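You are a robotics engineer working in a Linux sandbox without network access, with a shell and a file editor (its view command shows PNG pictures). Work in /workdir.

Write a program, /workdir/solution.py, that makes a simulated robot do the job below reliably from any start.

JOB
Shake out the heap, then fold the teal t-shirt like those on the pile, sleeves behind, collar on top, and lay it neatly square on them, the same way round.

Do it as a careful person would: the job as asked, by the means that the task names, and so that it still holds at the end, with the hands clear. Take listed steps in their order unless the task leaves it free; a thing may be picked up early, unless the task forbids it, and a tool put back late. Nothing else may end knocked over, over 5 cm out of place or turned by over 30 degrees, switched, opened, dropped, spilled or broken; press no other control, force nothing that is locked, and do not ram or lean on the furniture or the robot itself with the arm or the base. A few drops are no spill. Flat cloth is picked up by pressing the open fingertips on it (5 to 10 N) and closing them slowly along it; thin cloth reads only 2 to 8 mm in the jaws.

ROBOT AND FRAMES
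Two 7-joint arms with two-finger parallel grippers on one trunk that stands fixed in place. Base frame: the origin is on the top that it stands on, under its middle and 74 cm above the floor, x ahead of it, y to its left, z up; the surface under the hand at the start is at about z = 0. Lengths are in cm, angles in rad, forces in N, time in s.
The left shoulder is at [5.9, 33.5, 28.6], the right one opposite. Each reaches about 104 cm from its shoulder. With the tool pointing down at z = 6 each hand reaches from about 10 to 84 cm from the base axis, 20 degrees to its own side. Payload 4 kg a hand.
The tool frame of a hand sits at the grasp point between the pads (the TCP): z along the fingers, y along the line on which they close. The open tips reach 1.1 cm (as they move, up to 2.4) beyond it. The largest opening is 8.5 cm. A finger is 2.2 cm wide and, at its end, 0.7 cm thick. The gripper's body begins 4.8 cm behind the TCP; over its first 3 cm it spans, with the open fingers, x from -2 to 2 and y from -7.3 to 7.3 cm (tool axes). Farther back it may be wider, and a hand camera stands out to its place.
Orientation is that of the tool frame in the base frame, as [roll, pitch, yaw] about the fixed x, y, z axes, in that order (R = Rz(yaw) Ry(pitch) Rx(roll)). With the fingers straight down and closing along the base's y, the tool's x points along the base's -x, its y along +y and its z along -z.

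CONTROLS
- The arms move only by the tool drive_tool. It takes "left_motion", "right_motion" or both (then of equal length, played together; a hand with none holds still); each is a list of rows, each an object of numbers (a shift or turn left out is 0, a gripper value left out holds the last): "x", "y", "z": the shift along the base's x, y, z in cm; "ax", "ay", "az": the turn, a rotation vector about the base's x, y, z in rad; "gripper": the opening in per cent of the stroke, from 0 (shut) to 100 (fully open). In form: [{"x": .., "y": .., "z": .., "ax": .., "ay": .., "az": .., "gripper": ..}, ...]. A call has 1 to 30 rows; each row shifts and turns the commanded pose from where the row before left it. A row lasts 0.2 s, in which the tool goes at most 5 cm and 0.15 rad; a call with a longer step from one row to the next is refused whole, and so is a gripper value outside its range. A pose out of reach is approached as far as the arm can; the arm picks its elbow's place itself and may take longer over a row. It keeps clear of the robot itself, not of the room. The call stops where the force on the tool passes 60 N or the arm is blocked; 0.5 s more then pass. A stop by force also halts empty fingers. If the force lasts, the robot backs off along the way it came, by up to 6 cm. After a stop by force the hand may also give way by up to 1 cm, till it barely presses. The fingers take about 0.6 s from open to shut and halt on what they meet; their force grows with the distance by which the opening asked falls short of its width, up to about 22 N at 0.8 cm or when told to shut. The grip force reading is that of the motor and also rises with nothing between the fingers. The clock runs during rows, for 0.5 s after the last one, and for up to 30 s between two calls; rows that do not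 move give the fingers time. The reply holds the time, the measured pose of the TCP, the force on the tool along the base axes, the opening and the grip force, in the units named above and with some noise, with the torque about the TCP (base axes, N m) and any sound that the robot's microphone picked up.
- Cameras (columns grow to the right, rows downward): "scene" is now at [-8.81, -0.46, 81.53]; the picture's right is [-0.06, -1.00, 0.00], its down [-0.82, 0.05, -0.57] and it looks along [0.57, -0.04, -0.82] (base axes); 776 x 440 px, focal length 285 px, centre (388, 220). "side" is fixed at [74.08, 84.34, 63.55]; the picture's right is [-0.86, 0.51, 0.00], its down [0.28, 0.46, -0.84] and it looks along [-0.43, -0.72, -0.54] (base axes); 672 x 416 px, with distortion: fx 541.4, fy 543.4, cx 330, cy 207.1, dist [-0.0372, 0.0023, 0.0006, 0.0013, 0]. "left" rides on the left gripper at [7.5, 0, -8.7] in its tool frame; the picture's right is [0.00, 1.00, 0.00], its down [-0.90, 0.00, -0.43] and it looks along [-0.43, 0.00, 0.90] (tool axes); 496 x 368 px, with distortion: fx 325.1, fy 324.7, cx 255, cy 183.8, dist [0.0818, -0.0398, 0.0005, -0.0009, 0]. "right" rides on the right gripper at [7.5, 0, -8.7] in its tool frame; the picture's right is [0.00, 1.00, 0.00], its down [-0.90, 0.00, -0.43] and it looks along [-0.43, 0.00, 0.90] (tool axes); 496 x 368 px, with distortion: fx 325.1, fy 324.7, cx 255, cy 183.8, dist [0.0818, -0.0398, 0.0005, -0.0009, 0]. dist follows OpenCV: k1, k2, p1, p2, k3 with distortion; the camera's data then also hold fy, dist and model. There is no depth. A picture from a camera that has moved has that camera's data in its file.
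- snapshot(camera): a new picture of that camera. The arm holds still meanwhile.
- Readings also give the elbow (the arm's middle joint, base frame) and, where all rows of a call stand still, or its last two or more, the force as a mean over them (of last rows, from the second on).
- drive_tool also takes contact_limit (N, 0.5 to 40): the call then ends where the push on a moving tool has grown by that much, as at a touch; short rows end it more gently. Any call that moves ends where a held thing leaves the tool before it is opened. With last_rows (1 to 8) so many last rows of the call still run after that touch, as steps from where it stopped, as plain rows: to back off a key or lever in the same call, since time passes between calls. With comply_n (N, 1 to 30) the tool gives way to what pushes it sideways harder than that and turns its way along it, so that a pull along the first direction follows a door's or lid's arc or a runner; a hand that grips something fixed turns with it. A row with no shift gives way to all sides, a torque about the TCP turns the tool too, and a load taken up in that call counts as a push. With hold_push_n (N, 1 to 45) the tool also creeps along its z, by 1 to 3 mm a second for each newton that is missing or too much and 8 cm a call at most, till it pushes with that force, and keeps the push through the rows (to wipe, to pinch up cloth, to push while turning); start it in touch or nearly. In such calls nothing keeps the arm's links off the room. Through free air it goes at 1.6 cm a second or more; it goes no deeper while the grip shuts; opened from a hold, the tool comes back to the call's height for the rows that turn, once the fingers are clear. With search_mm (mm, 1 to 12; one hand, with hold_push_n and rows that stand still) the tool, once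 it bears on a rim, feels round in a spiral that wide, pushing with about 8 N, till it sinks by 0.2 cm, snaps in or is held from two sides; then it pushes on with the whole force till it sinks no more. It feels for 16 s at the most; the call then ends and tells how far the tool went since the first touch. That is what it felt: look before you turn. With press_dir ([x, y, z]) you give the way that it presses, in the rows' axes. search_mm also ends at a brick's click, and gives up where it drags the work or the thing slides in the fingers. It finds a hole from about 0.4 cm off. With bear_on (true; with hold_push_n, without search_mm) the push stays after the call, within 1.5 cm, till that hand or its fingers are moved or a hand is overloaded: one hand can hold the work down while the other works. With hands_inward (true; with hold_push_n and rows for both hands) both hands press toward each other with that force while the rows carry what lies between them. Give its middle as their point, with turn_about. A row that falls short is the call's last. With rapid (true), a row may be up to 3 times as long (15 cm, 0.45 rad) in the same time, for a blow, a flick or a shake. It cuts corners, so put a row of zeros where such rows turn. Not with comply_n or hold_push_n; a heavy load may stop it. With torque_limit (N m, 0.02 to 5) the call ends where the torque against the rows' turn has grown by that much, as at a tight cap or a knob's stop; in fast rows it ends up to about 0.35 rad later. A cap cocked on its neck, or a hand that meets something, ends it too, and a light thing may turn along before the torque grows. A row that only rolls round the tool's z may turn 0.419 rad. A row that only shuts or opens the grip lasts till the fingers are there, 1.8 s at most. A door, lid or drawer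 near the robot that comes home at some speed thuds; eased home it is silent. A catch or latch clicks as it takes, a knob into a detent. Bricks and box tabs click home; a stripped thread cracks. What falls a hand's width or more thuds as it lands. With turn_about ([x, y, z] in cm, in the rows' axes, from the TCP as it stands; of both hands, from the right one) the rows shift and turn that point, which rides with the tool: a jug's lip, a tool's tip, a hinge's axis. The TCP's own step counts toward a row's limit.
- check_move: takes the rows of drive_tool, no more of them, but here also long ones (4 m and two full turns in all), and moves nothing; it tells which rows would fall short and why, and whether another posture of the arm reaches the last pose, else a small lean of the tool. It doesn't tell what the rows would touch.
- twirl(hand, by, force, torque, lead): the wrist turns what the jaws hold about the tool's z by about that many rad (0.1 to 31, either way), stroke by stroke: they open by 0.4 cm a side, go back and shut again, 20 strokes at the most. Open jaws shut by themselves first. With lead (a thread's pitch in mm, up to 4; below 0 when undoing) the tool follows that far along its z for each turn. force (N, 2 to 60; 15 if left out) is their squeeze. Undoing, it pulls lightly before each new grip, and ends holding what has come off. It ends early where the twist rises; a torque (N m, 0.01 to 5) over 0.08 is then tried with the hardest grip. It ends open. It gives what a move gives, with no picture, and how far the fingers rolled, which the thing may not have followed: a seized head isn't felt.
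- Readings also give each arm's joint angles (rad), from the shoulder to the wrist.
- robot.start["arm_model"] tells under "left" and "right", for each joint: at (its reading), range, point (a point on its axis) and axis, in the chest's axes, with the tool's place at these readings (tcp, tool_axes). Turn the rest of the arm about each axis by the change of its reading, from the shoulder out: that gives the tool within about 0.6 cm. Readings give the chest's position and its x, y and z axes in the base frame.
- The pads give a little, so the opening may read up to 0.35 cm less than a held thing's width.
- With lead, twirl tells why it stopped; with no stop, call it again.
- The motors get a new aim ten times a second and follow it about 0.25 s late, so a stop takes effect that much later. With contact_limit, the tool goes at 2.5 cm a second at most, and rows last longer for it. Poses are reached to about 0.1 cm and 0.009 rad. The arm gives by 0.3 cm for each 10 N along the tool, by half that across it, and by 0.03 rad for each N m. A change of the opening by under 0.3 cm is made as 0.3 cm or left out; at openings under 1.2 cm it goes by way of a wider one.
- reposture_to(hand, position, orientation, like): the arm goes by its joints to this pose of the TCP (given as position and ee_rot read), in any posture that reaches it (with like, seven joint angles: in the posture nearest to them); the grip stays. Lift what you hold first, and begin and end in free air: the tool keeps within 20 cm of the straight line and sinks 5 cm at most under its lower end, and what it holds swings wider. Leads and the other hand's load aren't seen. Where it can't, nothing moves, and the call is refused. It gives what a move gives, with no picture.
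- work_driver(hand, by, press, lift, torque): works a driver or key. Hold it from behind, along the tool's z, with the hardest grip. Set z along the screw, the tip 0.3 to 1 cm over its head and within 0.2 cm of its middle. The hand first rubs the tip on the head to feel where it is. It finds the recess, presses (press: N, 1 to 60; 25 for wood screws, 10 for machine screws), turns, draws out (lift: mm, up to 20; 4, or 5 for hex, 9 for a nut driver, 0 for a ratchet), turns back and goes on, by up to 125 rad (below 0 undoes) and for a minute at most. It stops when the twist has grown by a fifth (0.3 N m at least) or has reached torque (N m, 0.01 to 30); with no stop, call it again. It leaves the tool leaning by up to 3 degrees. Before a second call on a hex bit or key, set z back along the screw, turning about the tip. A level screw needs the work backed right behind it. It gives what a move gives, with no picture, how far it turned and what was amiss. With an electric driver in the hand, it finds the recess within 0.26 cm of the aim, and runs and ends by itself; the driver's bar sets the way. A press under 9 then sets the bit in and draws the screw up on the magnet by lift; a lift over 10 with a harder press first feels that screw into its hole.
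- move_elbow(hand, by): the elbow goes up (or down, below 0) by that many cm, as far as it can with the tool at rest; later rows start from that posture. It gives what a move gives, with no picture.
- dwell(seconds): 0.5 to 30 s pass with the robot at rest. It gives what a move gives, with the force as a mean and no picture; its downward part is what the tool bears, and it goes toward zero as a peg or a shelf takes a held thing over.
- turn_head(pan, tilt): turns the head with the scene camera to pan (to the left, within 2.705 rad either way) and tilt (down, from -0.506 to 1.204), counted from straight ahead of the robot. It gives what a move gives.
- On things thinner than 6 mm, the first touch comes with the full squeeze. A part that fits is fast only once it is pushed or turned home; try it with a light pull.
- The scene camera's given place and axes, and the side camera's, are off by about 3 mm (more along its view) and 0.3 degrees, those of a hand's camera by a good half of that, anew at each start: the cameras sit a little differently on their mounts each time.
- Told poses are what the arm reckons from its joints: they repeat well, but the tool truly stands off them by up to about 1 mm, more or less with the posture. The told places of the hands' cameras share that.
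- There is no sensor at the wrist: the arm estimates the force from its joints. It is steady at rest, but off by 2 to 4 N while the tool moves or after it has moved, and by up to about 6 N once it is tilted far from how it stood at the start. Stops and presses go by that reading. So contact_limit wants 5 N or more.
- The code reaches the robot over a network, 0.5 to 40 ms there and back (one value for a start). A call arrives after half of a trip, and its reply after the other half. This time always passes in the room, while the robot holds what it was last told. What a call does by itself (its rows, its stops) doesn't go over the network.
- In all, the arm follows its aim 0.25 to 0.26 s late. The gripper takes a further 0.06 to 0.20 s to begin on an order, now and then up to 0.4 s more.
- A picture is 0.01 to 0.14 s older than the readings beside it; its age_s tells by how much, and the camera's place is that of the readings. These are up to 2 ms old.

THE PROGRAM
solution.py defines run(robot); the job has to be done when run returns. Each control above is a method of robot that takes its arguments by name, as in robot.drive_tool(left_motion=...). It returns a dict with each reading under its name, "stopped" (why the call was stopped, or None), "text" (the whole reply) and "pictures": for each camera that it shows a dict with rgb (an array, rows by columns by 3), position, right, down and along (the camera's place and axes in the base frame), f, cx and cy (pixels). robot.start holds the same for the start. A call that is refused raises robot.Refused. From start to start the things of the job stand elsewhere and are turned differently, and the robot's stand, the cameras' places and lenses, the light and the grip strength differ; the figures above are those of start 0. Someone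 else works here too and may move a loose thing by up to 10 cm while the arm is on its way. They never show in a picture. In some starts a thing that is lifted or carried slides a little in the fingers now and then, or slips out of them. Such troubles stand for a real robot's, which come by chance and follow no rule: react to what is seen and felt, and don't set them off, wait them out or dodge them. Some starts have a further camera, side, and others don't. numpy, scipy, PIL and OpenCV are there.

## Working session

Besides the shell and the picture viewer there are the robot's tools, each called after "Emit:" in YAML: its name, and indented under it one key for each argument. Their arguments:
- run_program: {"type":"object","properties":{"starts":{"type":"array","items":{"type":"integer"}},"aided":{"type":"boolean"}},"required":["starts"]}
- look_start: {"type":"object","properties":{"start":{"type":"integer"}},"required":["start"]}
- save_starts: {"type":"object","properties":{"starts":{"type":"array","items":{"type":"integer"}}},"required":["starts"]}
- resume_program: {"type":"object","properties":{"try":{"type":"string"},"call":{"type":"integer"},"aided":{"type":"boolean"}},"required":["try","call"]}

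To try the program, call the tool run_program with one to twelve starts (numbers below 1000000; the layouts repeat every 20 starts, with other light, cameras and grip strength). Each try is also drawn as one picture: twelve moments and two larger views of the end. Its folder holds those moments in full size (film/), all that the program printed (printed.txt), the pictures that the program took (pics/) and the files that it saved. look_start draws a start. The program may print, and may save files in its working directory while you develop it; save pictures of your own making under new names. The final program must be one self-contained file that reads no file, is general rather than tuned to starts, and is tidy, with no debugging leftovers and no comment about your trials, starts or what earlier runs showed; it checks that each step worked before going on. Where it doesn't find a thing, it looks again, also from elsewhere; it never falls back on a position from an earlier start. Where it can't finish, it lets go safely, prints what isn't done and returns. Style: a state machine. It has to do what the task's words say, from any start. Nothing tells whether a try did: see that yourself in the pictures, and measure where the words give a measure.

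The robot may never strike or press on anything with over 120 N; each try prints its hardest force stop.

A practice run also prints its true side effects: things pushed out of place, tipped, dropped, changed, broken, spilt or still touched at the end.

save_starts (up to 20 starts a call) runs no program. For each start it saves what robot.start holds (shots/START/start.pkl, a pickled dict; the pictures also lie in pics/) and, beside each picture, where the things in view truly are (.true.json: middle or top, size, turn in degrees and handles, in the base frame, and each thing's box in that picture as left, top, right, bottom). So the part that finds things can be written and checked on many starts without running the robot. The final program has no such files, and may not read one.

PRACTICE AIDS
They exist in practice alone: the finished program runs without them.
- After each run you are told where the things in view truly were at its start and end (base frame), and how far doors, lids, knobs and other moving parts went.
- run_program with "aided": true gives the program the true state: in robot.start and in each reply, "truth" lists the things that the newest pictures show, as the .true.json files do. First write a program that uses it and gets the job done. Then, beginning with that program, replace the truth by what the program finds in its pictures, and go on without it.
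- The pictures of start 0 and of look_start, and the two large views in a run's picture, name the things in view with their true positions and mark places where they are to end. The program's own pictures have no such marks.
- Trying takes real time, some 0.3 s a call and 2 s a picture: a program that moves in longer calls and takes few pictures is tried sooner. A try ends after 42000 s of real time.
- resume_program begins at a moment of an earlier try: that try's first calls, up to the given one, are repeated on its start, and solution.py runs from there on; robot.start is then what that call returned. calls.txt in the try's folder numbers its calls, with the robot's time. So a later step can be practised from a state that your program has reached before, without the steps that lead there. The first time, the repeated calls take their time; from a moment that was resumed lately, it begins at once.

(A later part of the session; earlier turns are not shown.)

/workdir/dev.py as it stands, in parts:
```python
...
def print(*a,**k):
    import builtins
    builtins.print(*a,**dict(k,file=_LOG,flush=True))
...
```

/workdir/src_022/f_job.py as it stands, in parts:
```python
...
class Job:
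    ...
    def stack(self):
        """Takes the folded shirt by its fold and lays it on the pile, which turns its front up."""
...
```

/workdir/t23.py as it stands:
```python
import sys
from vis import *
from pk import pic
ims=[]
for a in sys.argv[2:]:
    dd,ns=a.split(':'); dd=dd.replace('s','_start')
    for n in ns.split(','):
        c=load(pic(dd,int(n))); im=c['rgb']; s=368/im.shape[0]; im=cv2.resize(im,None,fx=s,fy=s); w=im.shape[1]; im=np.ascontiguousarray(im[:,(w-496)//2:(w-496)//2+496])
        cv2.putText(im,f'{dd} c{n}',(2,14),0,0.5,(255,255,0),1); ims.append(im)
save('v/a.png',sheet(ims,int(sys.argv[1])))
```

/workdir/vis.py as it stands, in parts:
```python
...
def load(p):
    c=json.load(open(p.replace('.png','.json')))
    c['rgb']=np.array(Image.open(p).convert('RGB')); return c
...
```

```bash
cd /workdir && cat > t30.py <<'E'
import sys,glob,re,numpy as np
rows={}
for b in sys.argv[1].split(','):
  for d in sorted(glob.glob(f'runs/{b}_start*')):
    st=None; last={}
    for l in open(d+'/log.txt'):
        if l.startswith('STATE'): st=l.split()[1]
        m=re.match(r'  sides (\[.*?\]) (\[.*?\]) ends (\[\[.*?\]\])',l)
        if m: last[st]=[np.array(eval(x)) for x in m.groups()]
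    for st,v in last.items(): rows.setdefault(st,[]).append((d.split('start')[1],v))
np.set_printoptions(precision=1,suppress=True,linewidth=200)
for st in sys.argv[2].split(','):
    print(st)
    for n,(a,b,e) in rows[st]: print(n,a,b,'hem',e[0],'top',e[1])
    A=np.array([v[0] for _,v in rows[st]]);B=np.array([v[1] for _,v in rows[st]]);E=np.array([v[2] for _,v in rows[st]])
    print('mean',A.mean(0),B.mean(0),E.mean(0).ravel()); print('sd  ',A.std(0),B.std(0),E.std(0).ravel())
E
python3 t30.py 019,022 fold_half; python3 t30.py 019,022 fold_second_side,fold_first_side,stack | grep "mean\|sd\|^[fs]"
```

```text
fold_half
20 [10.1 10.3 10.3 10.3 10.1 10.1 10.1] [-10.  -10.3 -10.3 -10.3 -10.3  -9.7 -10.2] hem [-2.2 -1.9 -1.9 -2.1 -2.2] top [44.  45.9 44.4 46.2 42.7]
21 [10.7 10.9 11.  11.1 10.9 10.8 10.8] [-10.7 -11.1 -10.9 -10.8 -10.9 -11.1 -10.8] hem [-2.1 -1.7 -2.  -2.4 -3.2] top [44.  45.3 45.7 46.4 44.9]
27 [10.  10.3 10.6 10.8 10.7 10.3  9.8] [-10.6 -10.7 -10.5 -10.4 -10.4 -10.4 -10.5] hem [-1.8 -1.8 -1.6 -1.5 -1.8] top [45.2 46.7 45.  44.4 42. ]
29 [ 9.  10.2 10.9 10.4  9.9  9.7  9.7] [-10.3 -10.5 -10.6 -10.4 -10.2  -9.9  -9.5] hem [-1.4 -2.   0.1  1.7  1.3] top [44.8 46.5 44.5 43.2 43.8]
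30 [ 9.9 10.3 10.8 10.8 10.5 10.4 10.2] [-10.2 -10.4 -10.6 -10.7 -10.8 -10.5 -10.2] hem [-1.2 -1.2 -1.5 -2.3 -2.3] top [44.  45.1 44.8 45.2 45.2]
31 [10.  10.4 10.6 10.4 10.4 10.3  9.6] [ -9.7 -10.4 -10.6 -10.5 -10.5 -10.1 -10. ] hem [-1.8 -2.1 -2.  -2.1 -2.2] top [43.4 44.6 44.7 44.2 43.2]
32 [10.8 11.1 10.6 10.7 11.  10.9 10.6] [-10.8 -10.9 -11.  -10.7 -10.6 -10.7 -10.8] hem [-1.9 -1.7 -1.6 -2.4 -2.5] top [44.3 45.1 45.6 45.8 45.3]
33 [10.1 10.5 10.6 10.6 10.6 10.7 10.1] [-10.3 -10.5 -10.6 -10.5 -10.4 -10.6 -10.5] hem [-2.5 -2.6 -1.6 -1.8 -2.4] top [43.3 44.7 45.  45.8 44.1]
39 [ 9.9 10.1 10.2 10.2 10.   9.9 10.1] [ -9.9 -10.3 -10.1 -10.  -10.  -10.  -10. ] hem [-0.9 -0.9 -1.1 -2.2 -2.3] top [44.3 45.7 44.5 45.1 44. ]
42 [10.6 10.7 10.6 10.5 10.3 10.3 10.2] [-10.6 -10.5 -10.8 -10.5 -10.5 -10.4 -10.1] hem [-2.7 -3.1 -2.9 -3.1 -2.9] top [41.6 42.5 42.8 44.5 43.3]
43 [10.6 10.8 11.1 11.2 11.1 11.1 10.9] [-10.7 -10.9 -11.1 -11.2 -11.  -11.1 -10.9] hem [-0.8 -0.6 -0.7 -0.7 -0.9] top [43.7 45.2 45.6 47.4 44.6]
44 [10.3 10.6 10.7 10.7 10.7 10.7 10.6] [-10.4 -10.6 -10.7 -10.7 -10.7 -10.6 -10.6] hem [-2.2 -1.9 -1.7 -2.  -2.4] top [44.4 45.7 45.  46.6 45.3]
45 [ 9.9 10.  10.2 10.1 10.   9.8  9.6] [-10.  -10.1 -10.2 -10.1  -9.9  -9.7  -9.8] hem [-1.5 -1.3 -1.4 -1.6 -1.9] top [43.9 45.  45.2 46.3 45.4]
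48 [10.4 10.5 10.7 10.6 10.6 10.7 10.8] [-10.1 -10.7 -10.7 -10.8 -10.6 -10.5 -10.8] hem [-1.8 -1.4 -1.2 -0.9 -1.3] top [43.3 44.2 44.6 45.9 45.4]
54 [10.5 10.8 10.8 10.8 10.4 10.5 10.5] [-10.8 -10.7 -10.8 -10.5 -10.6 -10.5 -10.4] hem [-2.4 -2.2 -2.1 -2.2 -2.5] top [44.8 46.2 45.4 46.  44.8]
55 [10.1 10.5 10.8 11.2 11.3 10.4 10.2] [-10.7 -10.7 -10.8 -10.8 -10.8 -10.6 -10.9] hem [-2.4 -1.9 -1.8 -1.8 -1.9] top [44.5 45.6 44.2 44.4 43.5]
56 [10.  10.4 10.5 10.6 10.6 10.2  9.9] [-10.2 -10.5 -10.5 -10.5 -10.3 -10.2 -10.4] hem [-2.1 -1.9 -1.3 -1.1 -1.1] top [44.4 46.6 45.  46.1 44.7]
57 [ 9.7 10.5 10.8 10.7 10.5 10.   9.7] [-10.6 -10.6 -10.6 -10.4 -10.3 -10.1 -10.1] hem [-1.5 -1.4 -1.  -1.2 -1. ] top [44.7 45.8 45.3 46.8 45.3]
58 [10.3 10.4 10.3 10.4 10.1 10.  10. ] [-10.3 -10.4 -10.3 -10.2 -10.1 -10.2  -9.9] hem [-1.3 -1.4 -1.3 -1.6 -1.8] top [44.4 45.4 43.8 43.6 43.1]
59 [ 9.9 10.3 10.2 10.3 10.2 10.3 10.2] [ -9.8 -10.1 -10.3 -10.3 -10.2 -10.3 -10.3] hem [-3.3 -3.3 -1.8 -1.2 -1.4] top [45.7 45.2 45.4 44.4 40.3]
mean [10.1 10.5 10.6 10.6 10.5 10.4 10.2] [-10.3 -10.5 -10.6 -10.5 -10.5 -10.4 -10.3] [-1.9 -1.8 -1.5 -1.6 -1.8 44.1 45.4 44.8 45.4 44. ]
sd   [0.4 0.3 0.3 0.3 0.4 0.4 0.4] [0.3 0.2 0.3 0.3 0.3 0.4 0.4] [0.6 0.6 0.6 1.  0.9 0.8 0.9 0.7 1.1 1.3]
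fold_second_side
mean [10.2 10.6 10.7 10.8 10.7 10.6 10.5] [-16.3 -16.4 -16.4 -16.5 -17.2 -21.1 -21. ] [-0.8 -0.9 -1.  -1.4 -1.5 44.4 45.6 45.2 45.5 44.5]
sd   [0.5 0.1 0.2 0.2 0.2 0.1 0.3] [0.9 0.7 0.7 0.7 1.7 2.  1.7] [0.7 0.6 0.6 0.8 1.2 0.7 0.8 0.5 1.2 1.1]
fold_first_side
mean [17.3 17.2 17.2 17.3 17.6 21.  21.2] [-17.2 -17.2 -17.2 -17.3 -17.7 -21.5 -21.6] [-0.6 -0.7 -0.7 -0.7 -0.8 44.7 45.8 45.1 45.6 44.4]
sd   [0.7 0.5 0.3 0.3 0.9 1.8 1.8] [0.6 0.4 0.3 0.3 1.2 1.9 1.7] [0.6 0.5 0.5 0.7 0.8 0.5 0.9 0.7 1.1 0.9]
stack
mean [ 0.   0.   0.   3.  10.7 10.5 10.3] [  0.    0.    0.   -1.9 -10.7 -10.5 -10.3] [21.2 21.  20.6 20.8 20.9 43.7 44.6 44.  44.3 43.4]
sd   [0.  0.  0.  4.3 0.3 0.2 0.3] [0.  0.  0.  2.9 0.3 0.2 0.3] [0.7 0.6 0.7 0.8 0.8 1.  0.9 0.5 0.8 1. ]
```

```bash
cd /workdir && python3 fs.py 022 42,43,44,45,48,54,55,56,57,58,59 5.5 fold_first_side 6
```

```text
11
```

View /workdir/v/a.png

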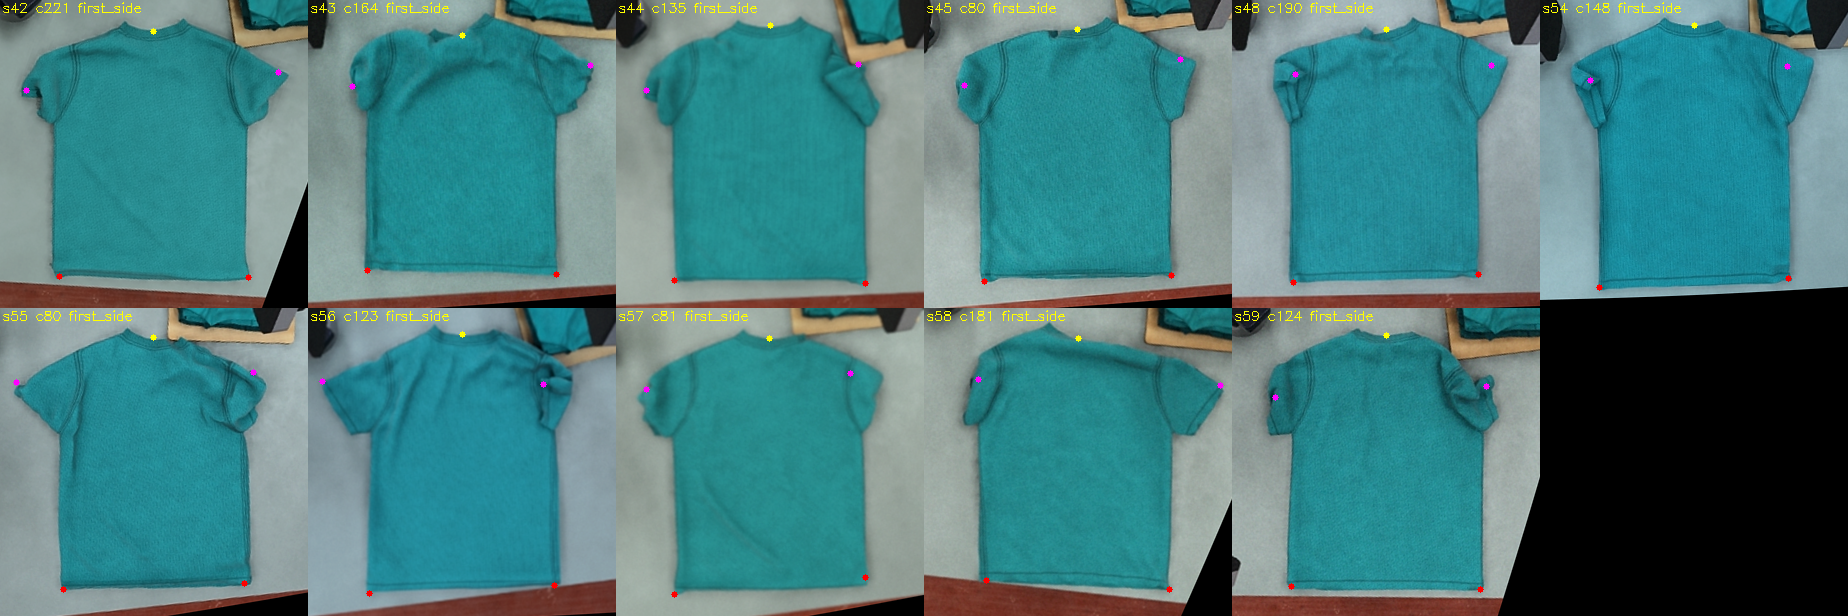

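```bash
cd /workdir && cat > t31.py <<'E'
import sys,glob,re,pickle,numpy as np
np.set_printoptions(precision=1,suppress=True,linewidth=220,floatmode='fixed',sign=' ')
def tr(p,mid,a): # u (right), v (toward a)
    q=np.array(p)[...,:2]-mid; e=np.array([np.cos(a),np.sin(a)]); return np.stack([q@[e[1],-e[0]],q@e],-1)
for b in sys.argv[1].split(','):
  for d in sorted(glob.glob(f'runs/{b}_start*')):
    st=None; out={}; snap=None
    for l in open(d+'/log.txt'):
        if l.startswith('STATE'): st=l.split()[1]
        m=re.match(r'  (\d+) snap (\w+)',l)
        if m: snap=f'{d}/snap_{int(m[1]):03d}_{m[2]}.pkl'
        m=re.search(r'frame (\[.*?\]) (\S+)',l)
        if m: out[st]=(snap,np.array(eval(m[1])),np.radians(float(m[2])))
        if l.startswith('  matches'): out['end']=snap
    if 'end' not in out: continue
    s=d.split('start')[1]+' '
    for st in ('fold_half','stack'):
        f,mid,a=out[st]; T=pickle.load(open(f,'rb'))['T']; K=tr(T['own_corners'][:2]+[T['neck']],mid,a); K[:2]=K[:2][np.argsort(K[:2,0])]
        s+=f"{st[-4:]} hem u{K[:2,0]} "+(f"v{K[:2,1]-K[2,1]} " if st=='stack' else '')+f"neck{K[2,0]: .1f} | "
    a=pickle.load(open(out['end'],'rb')); T=a['T']
    a0=[pickle.load(open(f,'rb')) for f in sorted(glob.glob(d+'/snap_*'))[-14:]]
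    P=[t for x in a0 for t in x.get('truth',[]) if t['name'].startswith('folded') and t['centre'][2]>3][-1]
    mid=np.array(P['centre'][:2]); ang=np.radians(P['yaw']+90)
    K=tr(T['own_corners'][:2]+[T['neck']],mid,ang); C=tr(T['corners'],mid,ang); C=C[np.argsort(np.arctan2(C[:,1],C[:,0]))]
    nom=np.array([[-1,-1],[1,-1],[1,1],[-1,1]])*np.array(P['size'][:2])/2
    print(s+f"end hem u{np.sort(K[:2,0])} neck{K[2]} dU{(C-nom)[:,0]} dV{(C-nom)[:,1]} top {T['top_z']}")
print(T)
E
python3 t31.py 019,022
```

```text
20 half hem u[-5.2  2.5] neck-0.5 | tack hem u[-5.8  6.4] v[ 0.4  0.1] neck-0.6 | end hem u[-6.7  9.0] neck[  1.5  11.2] dU[ 1.9 -0.4  0.0  1.8] dV[ 0.8 -0.5 -2.0 -1.3] top 8.2
21 half hem u[-6.5  3.4] neck 0.8 | tack hem u[-5.7  3.5] v[-2.1 -1.5] neck 1.5 | end hem u[-7.1 11.0] neck[-0.1 12.9] dU[ 0.0 -0.8  0.1 -1.1] dV[ 1.1  0.1 -2.1 -2.6] top 8.4
27 half hem u[-5.1  2.8] neck-0.5 | tack hem u[-4.8  3.6] v[-1.4 -2.4] neck 0.2 | end hem u[-6.0  8.7] neck[  1.0  13.0] dU[ 0.9 -0.9 -2.3  2.0] dV[ 1.0 -0.6  1.1 -1.1] top 8.6
29 half hem u[-6.6  7.4] neck-1.3 | tack hem u[-6.7  7.1] v[-3.1 -5.7] neck-1.4 | end hem u[-8.5  8.5] neck[  2.9  12.5] dU[ 1.6  0.5 -0.6  2.4] dV[ 1.8  1.0 -0.2 -0.0] top 8.5
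30 half hem u[-4.1  3.0] neck 2.1 | tack hem u[-5.0  3.2] v[-1.6 -0.8] neck 2.1 | end hem u[-6.0  7.3] neck[-1.9 12.8] dU[ 0.3 -0.2 -0.5  0.5] dV[ 1.7  1.6 -0.7  0.7] top 8.0
31 half hem u[-3.9  2.5] neck 1.8 | tack hem u[-4.7  4.2] v[-2.5 -1.7] neck 1.9 | end hem u[-4.5  7.8] neck[-1.1 12.1] dU[ 1.0 -0.8 -0.1  0.2] dV[ 1.0 -0.0 -2.7 -1.4] top 8.9
32 half hem u[-7.6  1.8] neck 2.2 | tack hem u[-7.9  3.7] v[-0.7 -0.1] neck 2.4 | end hem u[-5.2 11.9] neck[-0.4 13.5] dU[ 0.8  0.0  1.6  2.3] dV[ 2.6  1.6 -1.5  0.9] top 8.9
33 half hem u[-5.9  2.1] neck 0.6 | tack hem u[-6.4  7.4] v[-1.4 -1.9] neck 0.9 | end hem u[-6.1  6.7] neck[  1.1  11.7] dU[ 1.0 -0.5  0.2  3.6] dV[ 0.4  0.5 -2.9 -0.7] top 8.6
39 half hem u[-4.2  2.7] neck-0.5 | tack hem u[-4.6  5.0] v[-1.7  0.1] neck 0.0 | end hem u[-8.9  6.1] neck[-1.9 13.3] dU[ 0.3 -1.2 -2.3 -1.3] dV[ 2.7  2.4  1.3 -0.0] top 8.4
42 half hem u[-6.9  3.7] neck 1.2 | tack hem u[-7.0  4.0] v[-2.0 -2.2] neck 1.5 | end hem u[-3.4 11.3] neck[  0.8  12.7] dU[ 1.1 -0.5  0.7  2.3] dV[ 0.9  0.7 -1.9  0.7] top 8.4
43 half hem u[-5.0  4.5] neck 0.4 | tack hem u[-3.9  5.1] v[-2.3 -0.6] neck 1.9 | end hem u[-8.1  9.1] neck[-0.8 12.7] dU[ 0.4  0.3  0.4 -0.4] dV[ 1.0  0.3 -2.4 -0.6] top 8.2
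44 half hem u[-5.7  3.1] neck 0.6 | tack hem u[-5.5  7.3] v[ 1.2 -0.2] neck 0.7 | end hem u[-6.4  8.2] neck[-0.5 12.3] dU[ 0.0 -0.3  0.0  0.2] dV[ 1.8  0.7 -1.4 -0.6] top 8.4
45 half hem u[-2.7  3.9] neck 1.8 | tack hem u[-3.6  3.7] v[ 0.1  0.0] neck 1.9 | end hem u[-4.5  6.5] neck[-1.1 11.2] dU[ 1.2 -0.9 -0.8  1.6] dV[ 0.5 -0.2 -2.3 -1.4] top 8.3
48 half hem u[-3.9  4.4] neck 1.9 | tack hem u[-3.9  6.3] v[-0.8 -1.4] neck 2.2 | end hem u[-6.2  8.5] neck[-0.3 12.8] dU[ 0.6 -0.3  0.8  0.7] dV[ 1.9  0.7 -1.8  0.1] top 8.4
54 half hem u[-3.4  3.7] neck 0.4 | tack hem u[-3.4  4.6] v[ 0.7 -0.8] neck 1.1 | end hem u[-4.5  9.0] neck[  0.9  12.2] dU[ 0.6 -0.8  1.5  2.6] dV[ 1.7  0.5 -1.9 -0.2] top 8.1
55 half hem u[-4.1  2.7] neck 0.4 | tack hem u[-7.0  3.3] v[-3.5 -2.8] neck 1.0 | end hem u[-5.5  8.1] neck[  0.4  12.9] dU[ 1.7  0.6  0.5  1.7] dV[ 0.4  1.1 -0.3 -0.1] top 8.4
56 half hem u[-6.2  1.8] neck-0.4 | tack hem u[-7.1  2.2] v[ 2.1  0.9] neck-0.3 | end hem u[-6.1 10.3] neck[  0.9  10.7] dU[ 0.5 -0.8  1.3  0.2] dV[ 1.2  0.6 -2.8 -1.7] top 8.4
57 half hem u[-4.2  2.8] neck 0.3 | tack hem u[-5.5  5.2] v[-0.1 -4.0] neck 0.1 | end hem u[-7.2  8.9] neck[  1.3  11.7] dU[ 0.4 -0.5  0.6  3.1] dV[ 0.8 -0.1 -2.5 -0.7] top 8.5
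58 half hem u[-6.0  2.6] neck 0.4 | tack hem u[-7.0  5.8] v[-3.0 -1.2] neck 1.3 | end hem u[-5.9 12.2] neck[-0.1 13.2] dU[ 0.8 -1.0 -0.4  2.7] dV[ 1.8  0.1 -0.0 -0.7] top 8.6
59 half hem u[-3.4  2.5] neck-3.0 | tack hem u[-2.9  3.1] v[-1.5 -4.4] neck-2.3 | end hem u[-4.3  4.4] neck[  3.2  12.7] dU[ 1.4  0.0 -1.9  3.9] dV[ 0.6  1.1  1.7 -1.5] top 9.2
{'name': 'teal t-shirt', 'centre': [28.1, 39.7, 6.3], 'corners': [[41.8, 37.9, 6.3], [26.1, 53.9, 6.6], [13.8, 37.9, 6.3], [34.4, 23.7, 4.2]], 'top_z': 9.2, 'own_corners': [[36.7, 38.7, 5.8], [33.6, 30.1, 5.4], [29.8, 38.1, 5.5], [34.8, 37.2, 7.2]], 'lies_open': 0.28, 'neck': [37.1, 28.8, 4.4]}
```

```bash
cd /workdir && cat vs.py | head -30; python3 vs.py 022 42,43,44,45,46,48,54,55,56,57,58,59 loosen,spread,smooth 8 0.8; grep -h "flat?" runs/022_start*/log.txt | cut -c1-130
```

```text
import sys,glob,pickle
from vis import *
# vs.py batch starts(all or 1,2) after-states ncols scale : views that follow given states
ims=[]
ds=sorted(glob.glob(f'runs/{sys.argv[1]}_start*'),key=lambda d:int(d.split('start')[1]))
if sys.argv[2]!='all': ds=[d for d in ds if d.split('start')[1] in sys.argv[2].split(',')]
for d in ds:
    for f in sorted(glob.glob(f'{d}/view_*.pkl')):
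        v=pickle.load(open(f,'rb')); h=[x for x in v['hist'] if x!='let_go']
        if h[-2] not in sys.argv[3].split(','): continue
        im=v['colour'].astype(np.float32); 
        if v['shirt'] is not None: im*=min(150/np.median(im[v['shirt']][:,1]),1.8)
        im=np.clip(im,0,255).astype(np.uint8); im[~v['seen']]//=3
        if v['T']:
            for k,p in enumerate(v['T']['own_corners']+[v['T']['neck']]):
                cv2.circle(im,(int((p[1]+75)*4),int((p[0]+15)*4)),3,[(255,0,0),(255,0,0),(255,0,255),(255,0,255),(255,255,0)][k],-1)
        im=np.ascontiguousarray(im[60:360,150:450][::-1,::-1]); sc=float(sys.argv[5])
        im=cv2.resize(im,None,fx=sc,fy=sc,interpolation=cv2.INTER_AREA if sc<1 else cv2.INTER_CUBIC)
        cv2.putText(im,f"s{d.split('start')[1]} #{f.split('view_')[1][:2]} {h[-2][:9]}{'!' if v['hist'][-2]=='let_go' else ''} c{v['call']} {v['T'].get('lies_open','')}",(2,12),0,0.42,(255,255,0),1); ims.append(im)
save('v/a.png',sheet(ims,int(sys.argv[4]))); print(len(ims))
25
  flat? True w 34.4 hem 1.3 [43.3, 44.1, 45.2, 44.5] cr 0.0 m [6.0, 4.6, 3.4, 1.3, 11.7]
  flat? True w 34.9 hem 0.9 [44.6, 44.1, 45.5, 45.6] cr 2.9 m [6.7, 2.6, -0.2, 1.3, 12.4]
  flat? False w 34.5 hem 0.7 [45.5, 46.2, 44.8, 43.3] cr 1.0 m [5.1, 1.9, 3.5, 1.3, 11.0]
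  flat? False w 34.3 hem 0.9 [38.0, 37.4, 38.0, 38.5] cr 5.7 m [-4.6, 4.4, -7.4, 1.2, 10.7]
  flat? True w 34.9 hem 0.5 [45.1, 46.2, 47.6, 46.4] cr 1.2 m [3.9, 1.8, 3.5, 1.3, 11.1]
  flat? True w 34.6 hem 0.3 [44.3, 44.8, 47.2, 45.7] cr 0.0 m [8.0, 1.8, 0.5, 1.3, 11.7]
  flat? False w 32.8 hem 3.5 [43.1, 42.6, 41.4, 41.4] cr 2.9 m [2.2, -2.6, 0.7, -0.1, 11.4]
  flat? False w 32.1 hem 2.4 [41.7, 41.7, 40.2, 40.0] cr 0.4 m [1.4, -3.2, 1.4, -0.0, 11.6]
  flat? False w 33.2 hem 0.6 [41.4, 41.3, 41.6, 39.3] cr 4.7 m [3.4, -1.5, -2.0, 1.2, 10.7]
  flat? True w 34.1 hem 1.2 [44.2, 44.8, 47.2, 46.7] cr 0.4 m [6.6, 3.1, 1.0, 1.3, 11.4]
  flat? False w 34.7 hem 0.9 [44.7, 45.3, 41.4, 41.4] cr 4.0 m [4.0, 0.8, -2.6, 1.3, 12.3]
  flat? True w 34.9 hem 1.0 [47.1, 48.0, 46.7, 46.6] cr 0.2 m [5.4, -0.5, -0.0, 1.2, 12.5]
  flat? True w 33.8 hem 0.3 [44.6, 45.1, 44.1, 43.2] cr 0.9 m [7.4, 3.9, -0.1, 1.3, 12.7]
  flat? False w 34.0 hem 1.0 [44.9, 45.6, 46.5, 45.3] cr 0.8 m [5.7, 3.8, -0.6, 2.4, 4.1]
  flat? True w 34.4 hem 1.2 [46.3, 47.1, 46.9, 46.3] cr 2.1 m [4.1, 1.5, 1.6, 1.3, 10.7]
  flat? True w 34.2 hem 0.6 [45.2, 45.8, 45.8, 44.9] cr 0.0 m [8.2, 2.7, 2.9, 1.3, 12.3]
  flat? False w 31.3 hem 2.1 [40.4, 41.8, 41.7, 41.0] cr 6.0 m [7.7, 6.1, 3.5, 1.2, 1.7]
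  flat? True w 34.3 hem 0.8 [45.7, 46.4, 43.1, 42.7] cr 0.1 m [6.4, 6.6, 2.3, 1.2, 12.0]
  flat? False w 33.3 hem 0.9 [44.9, 45.7, 42.7, 42.6] cr 0.8 m [5.8, 3.1, 1.0, 1.3, 11.6]
  flat? True w 34.6 hem 0.7 [45.2, 46.1, 45.1, 44.2] cr 1.4 m [5.8, 4.0, 1.7, 1.3, 11.9]
```

View /workdir/v/a.png

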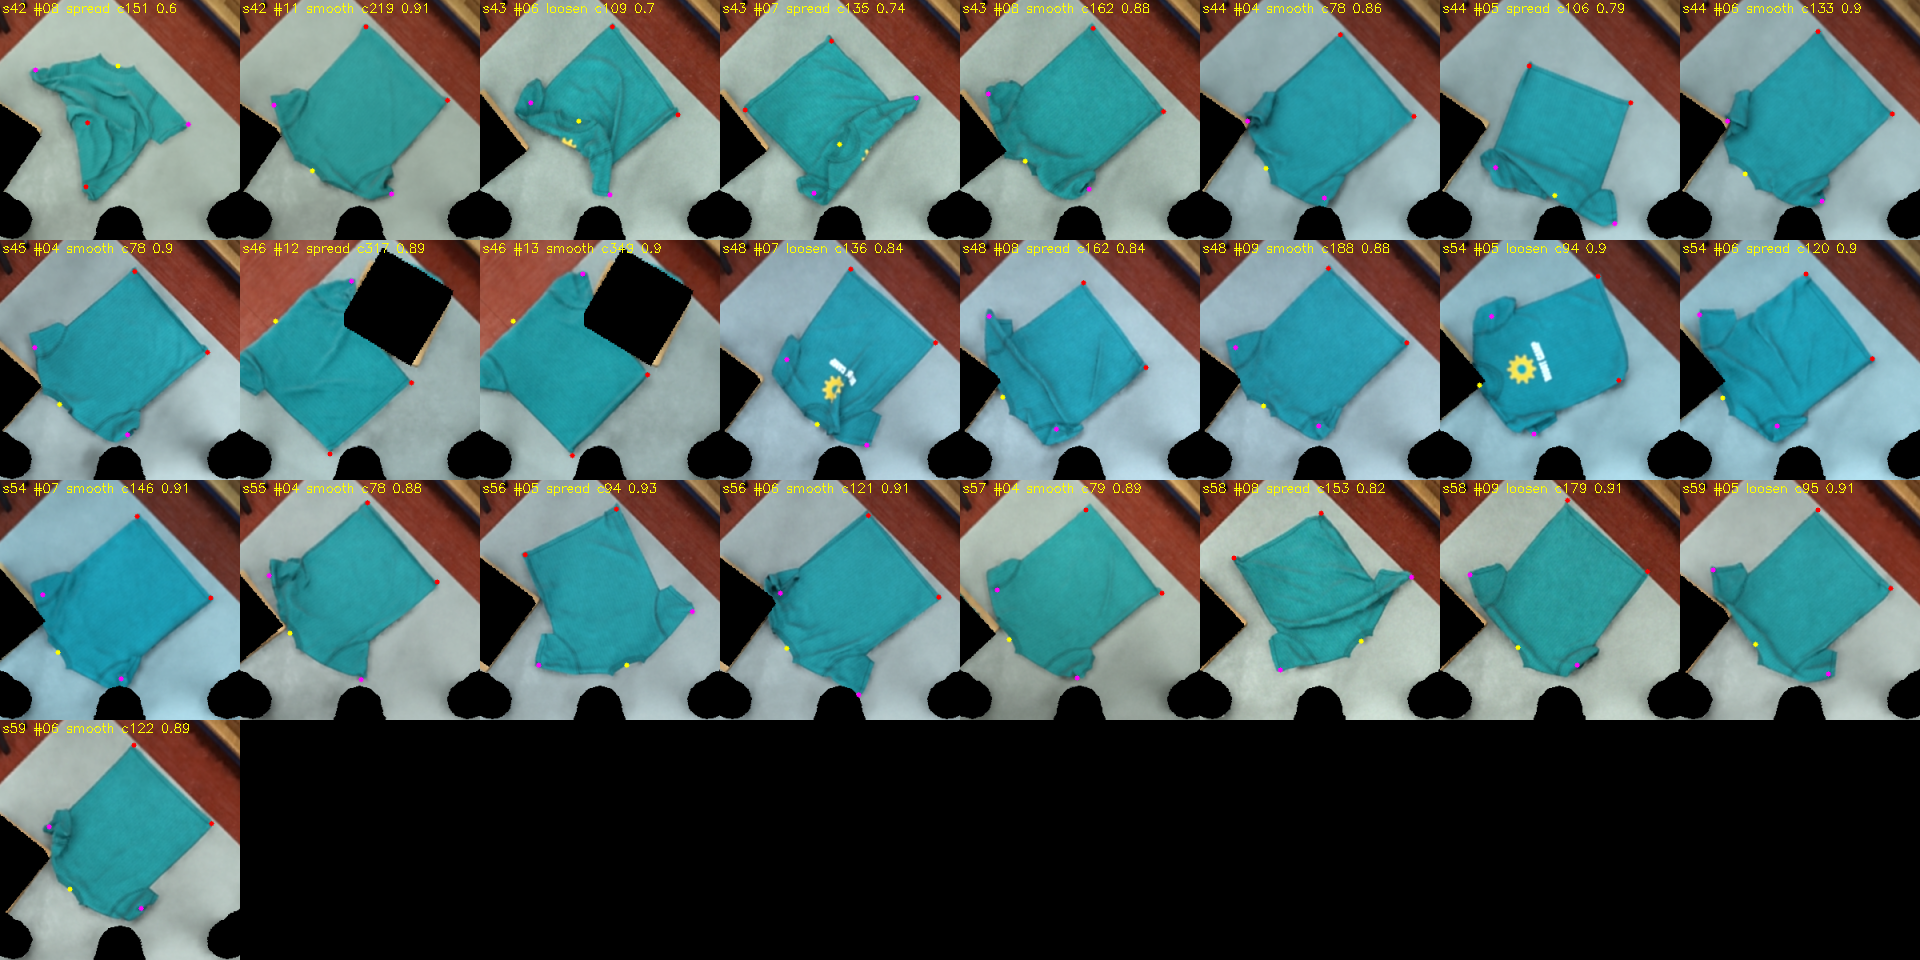

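```bash
cd /workdir && cat > t32.py <<'E'
import sys,glob,re,pickle,numpy as np
np.set_printoptions(precision=1,suppress=True,linewidth=220,floatmode='fixed',sign=' ')
def tr(p,mid,a):
    q=np.array(p)[...,:2]-mid; e=np.array([np.cos(a),np.sin(a)]); return np.stack([q@[e[1],-e[0]],q@e],-1)
def bk(p,mid,a):
    e=np.array([np.cos(a),np.sin(a)]); p=np.array(p,float); return mid+p[...,:1]*[e[1],-e[0]]+p[...,1:]*e
R=[]
for b in sys.argv[1].split(','):
  for d in sorted(glob.glob(f'runs/{b}_start*')):
    st=None; out={}; snap=None; pile=None
    for l in open(d+'/log.txt'):
        if l.startswith('STATE'): st=l.split()[1]
        m=re.match(r'  (\d+) snap (\w+)',l)
        if m: snap=f'{d}/snap_{int(m[1]):03d}_{m[2]}.pkl'
        m=re.search(r'frame (\[.*?\]) (\S+)',l)
        if m: out[st]=(np.array(eval(m[1])),np.radians(float(m[2])))
        m=re.match(r'  pile (\[.*?\]) collar (\S+) (\[.*?\]) top (\S+) emblem (\[.*?\])',l)
        if m and st!='check_stack':
            P=[t for t in pickle.load(open(snap,'rb')).get('truth',[]) if t['name'].startswith('folded') and t['centre'][2]>3][0]
            pile=np.r_[tr(eval(m[1]),np.array(P['centre'][:2]),np.radians(P['yaw']+90)),(float(m[2])-P['yaw']-90+180)%360-180,eval(m[3]),eval(m[5])]
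    if 'stack' not in out: continue
    r=[tr(bk([[0,-21],[0,17]],*out[s]),*out['fold_first_side'])[:,0] for s in ('fold_second_side','fold_half')]
    R.append(np.r_[r[0],r[1],pile]); print(d.split('start')[1],'F2 frame',r[0],'F3 frame',r[1],'pile off u v deg, size, emblem',pile)
print(np.mean(R,0)); print(np.std(R,0))
E
python3 t32.py 019,022
```

```text
20 F2 frame [-0.1  0.1] F3 frame [-0.8  0.4] pile off u v deg, size, emblem [ 0.0 -0.1 -1.0 22.8 20.4 -2.6  0.7]
21 F2 frame [ 0.2 -0.6] F3 frame [-0.9 -0.4] pile off u v deg, size, emblem [ 0.1  0.1 -0.5 23.1 20.8 -2.7  0.8]
27 F2 frame [ 0.7  0.6] F3 frame [-0.2  0.2] pile off u v deg, size, emblem [ 0.2  0.1 -2.0 22.6 20.3 -2.6  0.6]
29 F2 frame [-0.1  0.3] F3 frame [-0.3 -0.4] pile off u v deg, size, emblem [-0.2 -0.2  2.0 22.9 20.6 -2.7  0.8]
30 F2 frame [ 0.7 -0.9] F3 frame [-0.1 -0.7] pile off u v deg, size, emblem [ 0.2  0.6  0.0 22.7 20.5 -2.7  0.7]
31 F2 frame [-0.1 -1.1] F3 frame [-0.8 -0.1] pile off u v deg, size, emblem [ 0.2  0.2 -0.5 22.6 20.2 -2.7  0.8]
32 F2 frame [ 0.5 -0.2] F3 frame [-0.8 -0.4] pile off u v deg, size, emblem [ 0.2  0.1 -2.5 22.6 20.3 -2.6  0.6]
33 F2 frame [-0.3 -0.7] F3 frame [-1.0 -0.5] pile off u v deg, size, emblem [-0.0 -0.4  0.0 22.7 20.4 -2.7  0.8]
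39 F2 frame [ 0.0 -0.9] F3 frame [-0.6 -1.0] pile off u v deg, size, emblem [-0.1  0.0  0.5 22.4 20.2 -2.6  0.8]
42 F2 frame [ 0.2 -1.0] F3 frame [-0.4 -0.0] pile off u v deg, size, emblem [ 0.2 -0.1 -2.0 22.8 20.4 -2.6  0.7]
43 F2 frame [-0.1 -0.5] F3 frame [-1.1 -0.6] pile off u v deg, size, emblem [ 0.2 -0.0  1.0 22.7 20.4 -2.7  0.8]
44 F2 frame [ 0.7  0.2] F3 frame [-0.2  0.4] pile off u v deg, size, emblem [-0.1  0.0 -2.0 22.7 20.4 -2.6  0.6]
45 F2 frame [ 1.1 -0.5] F3 frame [-0.2 -0.4] pile off u v deg, size, emblem [-0.0 -0.3 -0.5 22.9 20.5 -2.6  0.7]
48 F2 frame [ 0.4 -0.8] F3 frame [-0.3 -0.7] pile off u v deg, size, emblem [ 0.2  0.2 -0.5 22.6 20.4 -2.7  0.7]
54 F2 frame [ 0.6 -0.8] F3 frame [-0.1 -1.0] pile off u v deg, size, emblem [ 0.1  0.1 -1.5 22.8 20.4 -2.6  0.6]
55 F2 frame [ 1.2 -0.2] F3 frame [ 0.1 -0.1] pile off u v deg, size, emblem [ 0.2  0.5  2.5 22.7 20.4 -2.6  0.9]
56 F2 frame [-0.0  0.0] F3 frame [-0.9 -0.7] pile off u v deg, size, emblem [-0.2 -0.1 -1.0 22.7 20.4 -2.6  0.7]
57 F2 frame [ 0.7 -0.3] F3 frame [ 0.4  0.7] pile off u v deg, size, emblem [ 0.1 -0.4 -1.0 22.6 20.3 -2.7  0.6]
58 F2 frame [-0.3 -0.3] F3 frame [-1.3 -0.4] pile off u v deg, size, emblem [ 0.1  0.1 -2.0 22.5 20.3 -2.7  0.6]
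59 F2 frame [ 1.2  1.2] F3 frame [ 0.5  1.7] pile off u v deg, size, emblem [ 0.0 -0.2 -2.0 22.5 20.3 -2.7  0.6]
[ 0.4 -0.3 -0.5 -0.2  0.1  0.0 -0.7 22.7 20.4 -2.7  0.7]
[ 0.5  0.6  0.5  0.6  0.1  0.2  1.3  0.2  0.1  0.1  0.1]
```

```bash
cd /workdir && sed -n '/STATE check_stack/,$p' runs/022_start57/log.txt | cut -c1-200; python3 t23.py 4 022s57:145,147,149,151; sed -n 110,185p src/b_see.py
```

```text
STATE check_stack
  144 7124s clk 236.4 drive 4 ['rapid'] l[41.8, 44.1, 30.3] w8.53 F[1.7, -1.6, -0.1] q3=-0.2 q7=0.3 r[24.0, 33.0, 38.9] w8.53 F[0.0, -0.7, 2.1] q3=-0.6 q7=-0.2 
  145 snap right [[37.5, 42.5, 6.6], [26.5, 30.7, 5.4], [31.7, 42.5, 5.8], [34.6, 44.6, 7.2]] neck [34.3, 33.6, 5.1] open 0.29 top 8.5
  146 7129s clk 237.5 drive 2 ['rapid'] l[41.8, 44.1, 30.3] w8.53 F[2.1, -1.5, -0.6] q3=-0.2 q7=0.3 r[30.8, 19.5, 38.9] w8.53 F[0.4, -0.9, 1.7] q3=-0.7 q7=0.0 
  147 snap right [[37.5, 42.5, 6.6], [26.5, 30.7, 5.4], [31.7, 42.5, 5.8], [34.6, 44.6, 7.2]] neck [34.3, 33.6, 5.1] open 0.29 top 8.5
check_stack: the pile is not where it seemed to be
STATE let_go
STATE check_stack
  148 7137s clk 239.6 drive 3 ['rapid'] l[42.1, 44.0, 30.4] w8.53 F[1.9, -0.6, -0.5] q3=-0.2 q7=0.3 r[24.2, 33.0, 39.0] w8.53 F[-1.0, -1.1, 1.0] q3=-0.6 q7=-0.2 
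  149 snap right [[37.5, 42.5, 6.6], [26.5, 30.7, 5.4], [31.7, 42.5, 5.8], [34.6, 44.6, 7.2]] neck [34.3, 33.6, 5.1] open 0.29 top 8.5
  150 7141s clk 240.8 drive 2 ['rapid'] l[42.1, 43.9, 30.4] w8.53 F[2.5, -0.4, 0.1] q3=-0.2 q7=0.3 r[31.0, 19.6, 39.1] w8.53 F[-1.0, 0.2, 1.3] q3=-0.7 q7=0.0 
  151 snap right [[37.5, 42.5, 6.6], [26.5, 30.7, 5.4], [31.7, 42.5, 5.8], [34.6, 44.6, 7.2]] neck [34.3, 33.6, 5.1] open 0.29 top 8.5
  pile [26.0, 43.0] collar 39.0 [21.3, 24.8] top 7.0 emblem [-0.6, 0.0]
  matches True edges [[0.8, 0.7], [1.3, -1.0], [-0.2, 2.0], [2.3, 0.3]] emblem [2.2, -1.9] T {'centre': [25.9, 43.7, 6.2], 'corners': [[26.6, 58.3, 6.8], [11.2, 44.6, 7.8], [25.7, 28.0, 5.2], [40.6, 3
  152 7153s clk 243.9 drive 9 ['rapid'] l[42.1, 44.0, 30.4] w8.53 F[2.2, -0.7, 0.0] q3=-0.2 q7=0.3 r[42.1, -43.9, 30.4] w8.53 F[-0.2, 0.7, 0.7] q3=-0.1 q7=0.3 
  153 snap scene [[37.5, 42.5, 6.6], [26.5, 30.7, 5.4], [31.7, 42.5, 5.8], [34.6, 44.6, 7.2]] neck [34.3, 33.6, 5.1] open 0.29 top 8.5
END survey inspect shake inspect stretch inspect smooth inspect fold_first_side fold_second_side fold_half stack check_stack let_go check_stack
    cv2.fillConvexPoly(free, np.rint(hull(np.c_[column, row])).astype(np.int32), 0)
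    return dict(picture, free=free)


def resample(picture, xyz):
    """Colours that a picture shows at the points xyz (rows, columns, 3), and where it shows any."""
    column, row, _ = (a.astype(np.float32) for a in project(picture, xyz))
    colour = cv2.remap(picture["rgb"], column, row, cv2.INTER_LINEAR)
    seen = cv2.remap(picture["free"], column, row, cv2.INTER_NEAREST) > 0
    return cv2.GaussianBlur(colour.astype(np.float32), (0, 0), 0.7) + 1, seen


def is_teal(colour):
    r, g, b = np.moveaxis(colour, -1, 0)
    return (r < 0.62 * np.minimum(g, b)) & (g > 22) & (b < 1.4 * g) & (g < 1.3 * b)


def is_yellow(colour):
    r, g, b = np.moveaxis(colour, -1, 0)
    return (b < 0.64 * g) & (b * r < 0.64 * g * g) & (r > 0.8 * g) & (r < 1.4 * g) & (g > 60)


def is_wood(colour):
    r, g, b = np.moveaxis(colour, -1, 0)
    return (r > 1.03 * g) & (r < 1.6 * g) & (b < 0.88 * g) & (r > 1.28 * b)


class View:
    """Pictures laid flat at a height; the first picture that shows a place counts."""

    def __init__(self, pictures, height):
        self.colour = np.ones(MAP_SHAPE + (3,), np.float32)
        self.seen = np.zeros(MAP_SHAPE, bool)
        for picture in reversed(pictures):
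            colour, seen = resample(picture, at_height(PLACES, height))
            self.colour[seen] = colour[seen]
            self.seen |= seen
        self.teal = is_teal(self.colour) & self.seen
        self.yellow = is_yellow(self.colour) & self.seen

    def differs(self, other):
        """Whether cloth lies elsewhere in another view."""
        return morph((self.teal ^ other.teal) & self.seen & other.seen, cv2.MORPH_OPEN, 1.5).any()


def find_table(view):
    """The table top: the hull of the even grey that lies in front of the mast."""
    chroma = view.colour / view.colour[..., 1:2]
    near = view.seen & ~view.teal & (length(PLACES - [18, 0]) < 22)
    tint, level = np.median(chroma[near], 0), np.median(view.colour[near][:, 1])
    grey = (view.seen & (np.abs(chroma - tint).max(-1) < 0.09)
            & (np.abs(np.log(view.colour[..., 1] / level)) < 0.55))
    parts = [p for p in blobs(morph(grey, cv2.MORPH_OPEN, 1.5), 100) if (p & near).any()]
    return filled(hull(np.concatenate([outline(p) for p in parts]))) if parts else None


def rectangle(mask):
    """Middle, angle and sizes of the rectangle that fits a mask, unmoved by small ears."""
    points = PLACES[mask]
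    some = points[::5]

    def extent(cloud, angle):
        return np.percentile(turned(cloud, -angle), [2, 98], axis=0)

    angles = np.radians(np.arange(0, 90, 3.0))
    for step in (0.5, None):
        angle = min(angles, key=lambda a: np.prod(np.diff(extent(some, a), axis=0)))
        if step:
            angles = angle + np.radians(np.arange(-3, 3.1, step))
    low, high = extent(points, angle)
    return turned((low + high) / 2, angle), angle, (high - low) / 0.96
```

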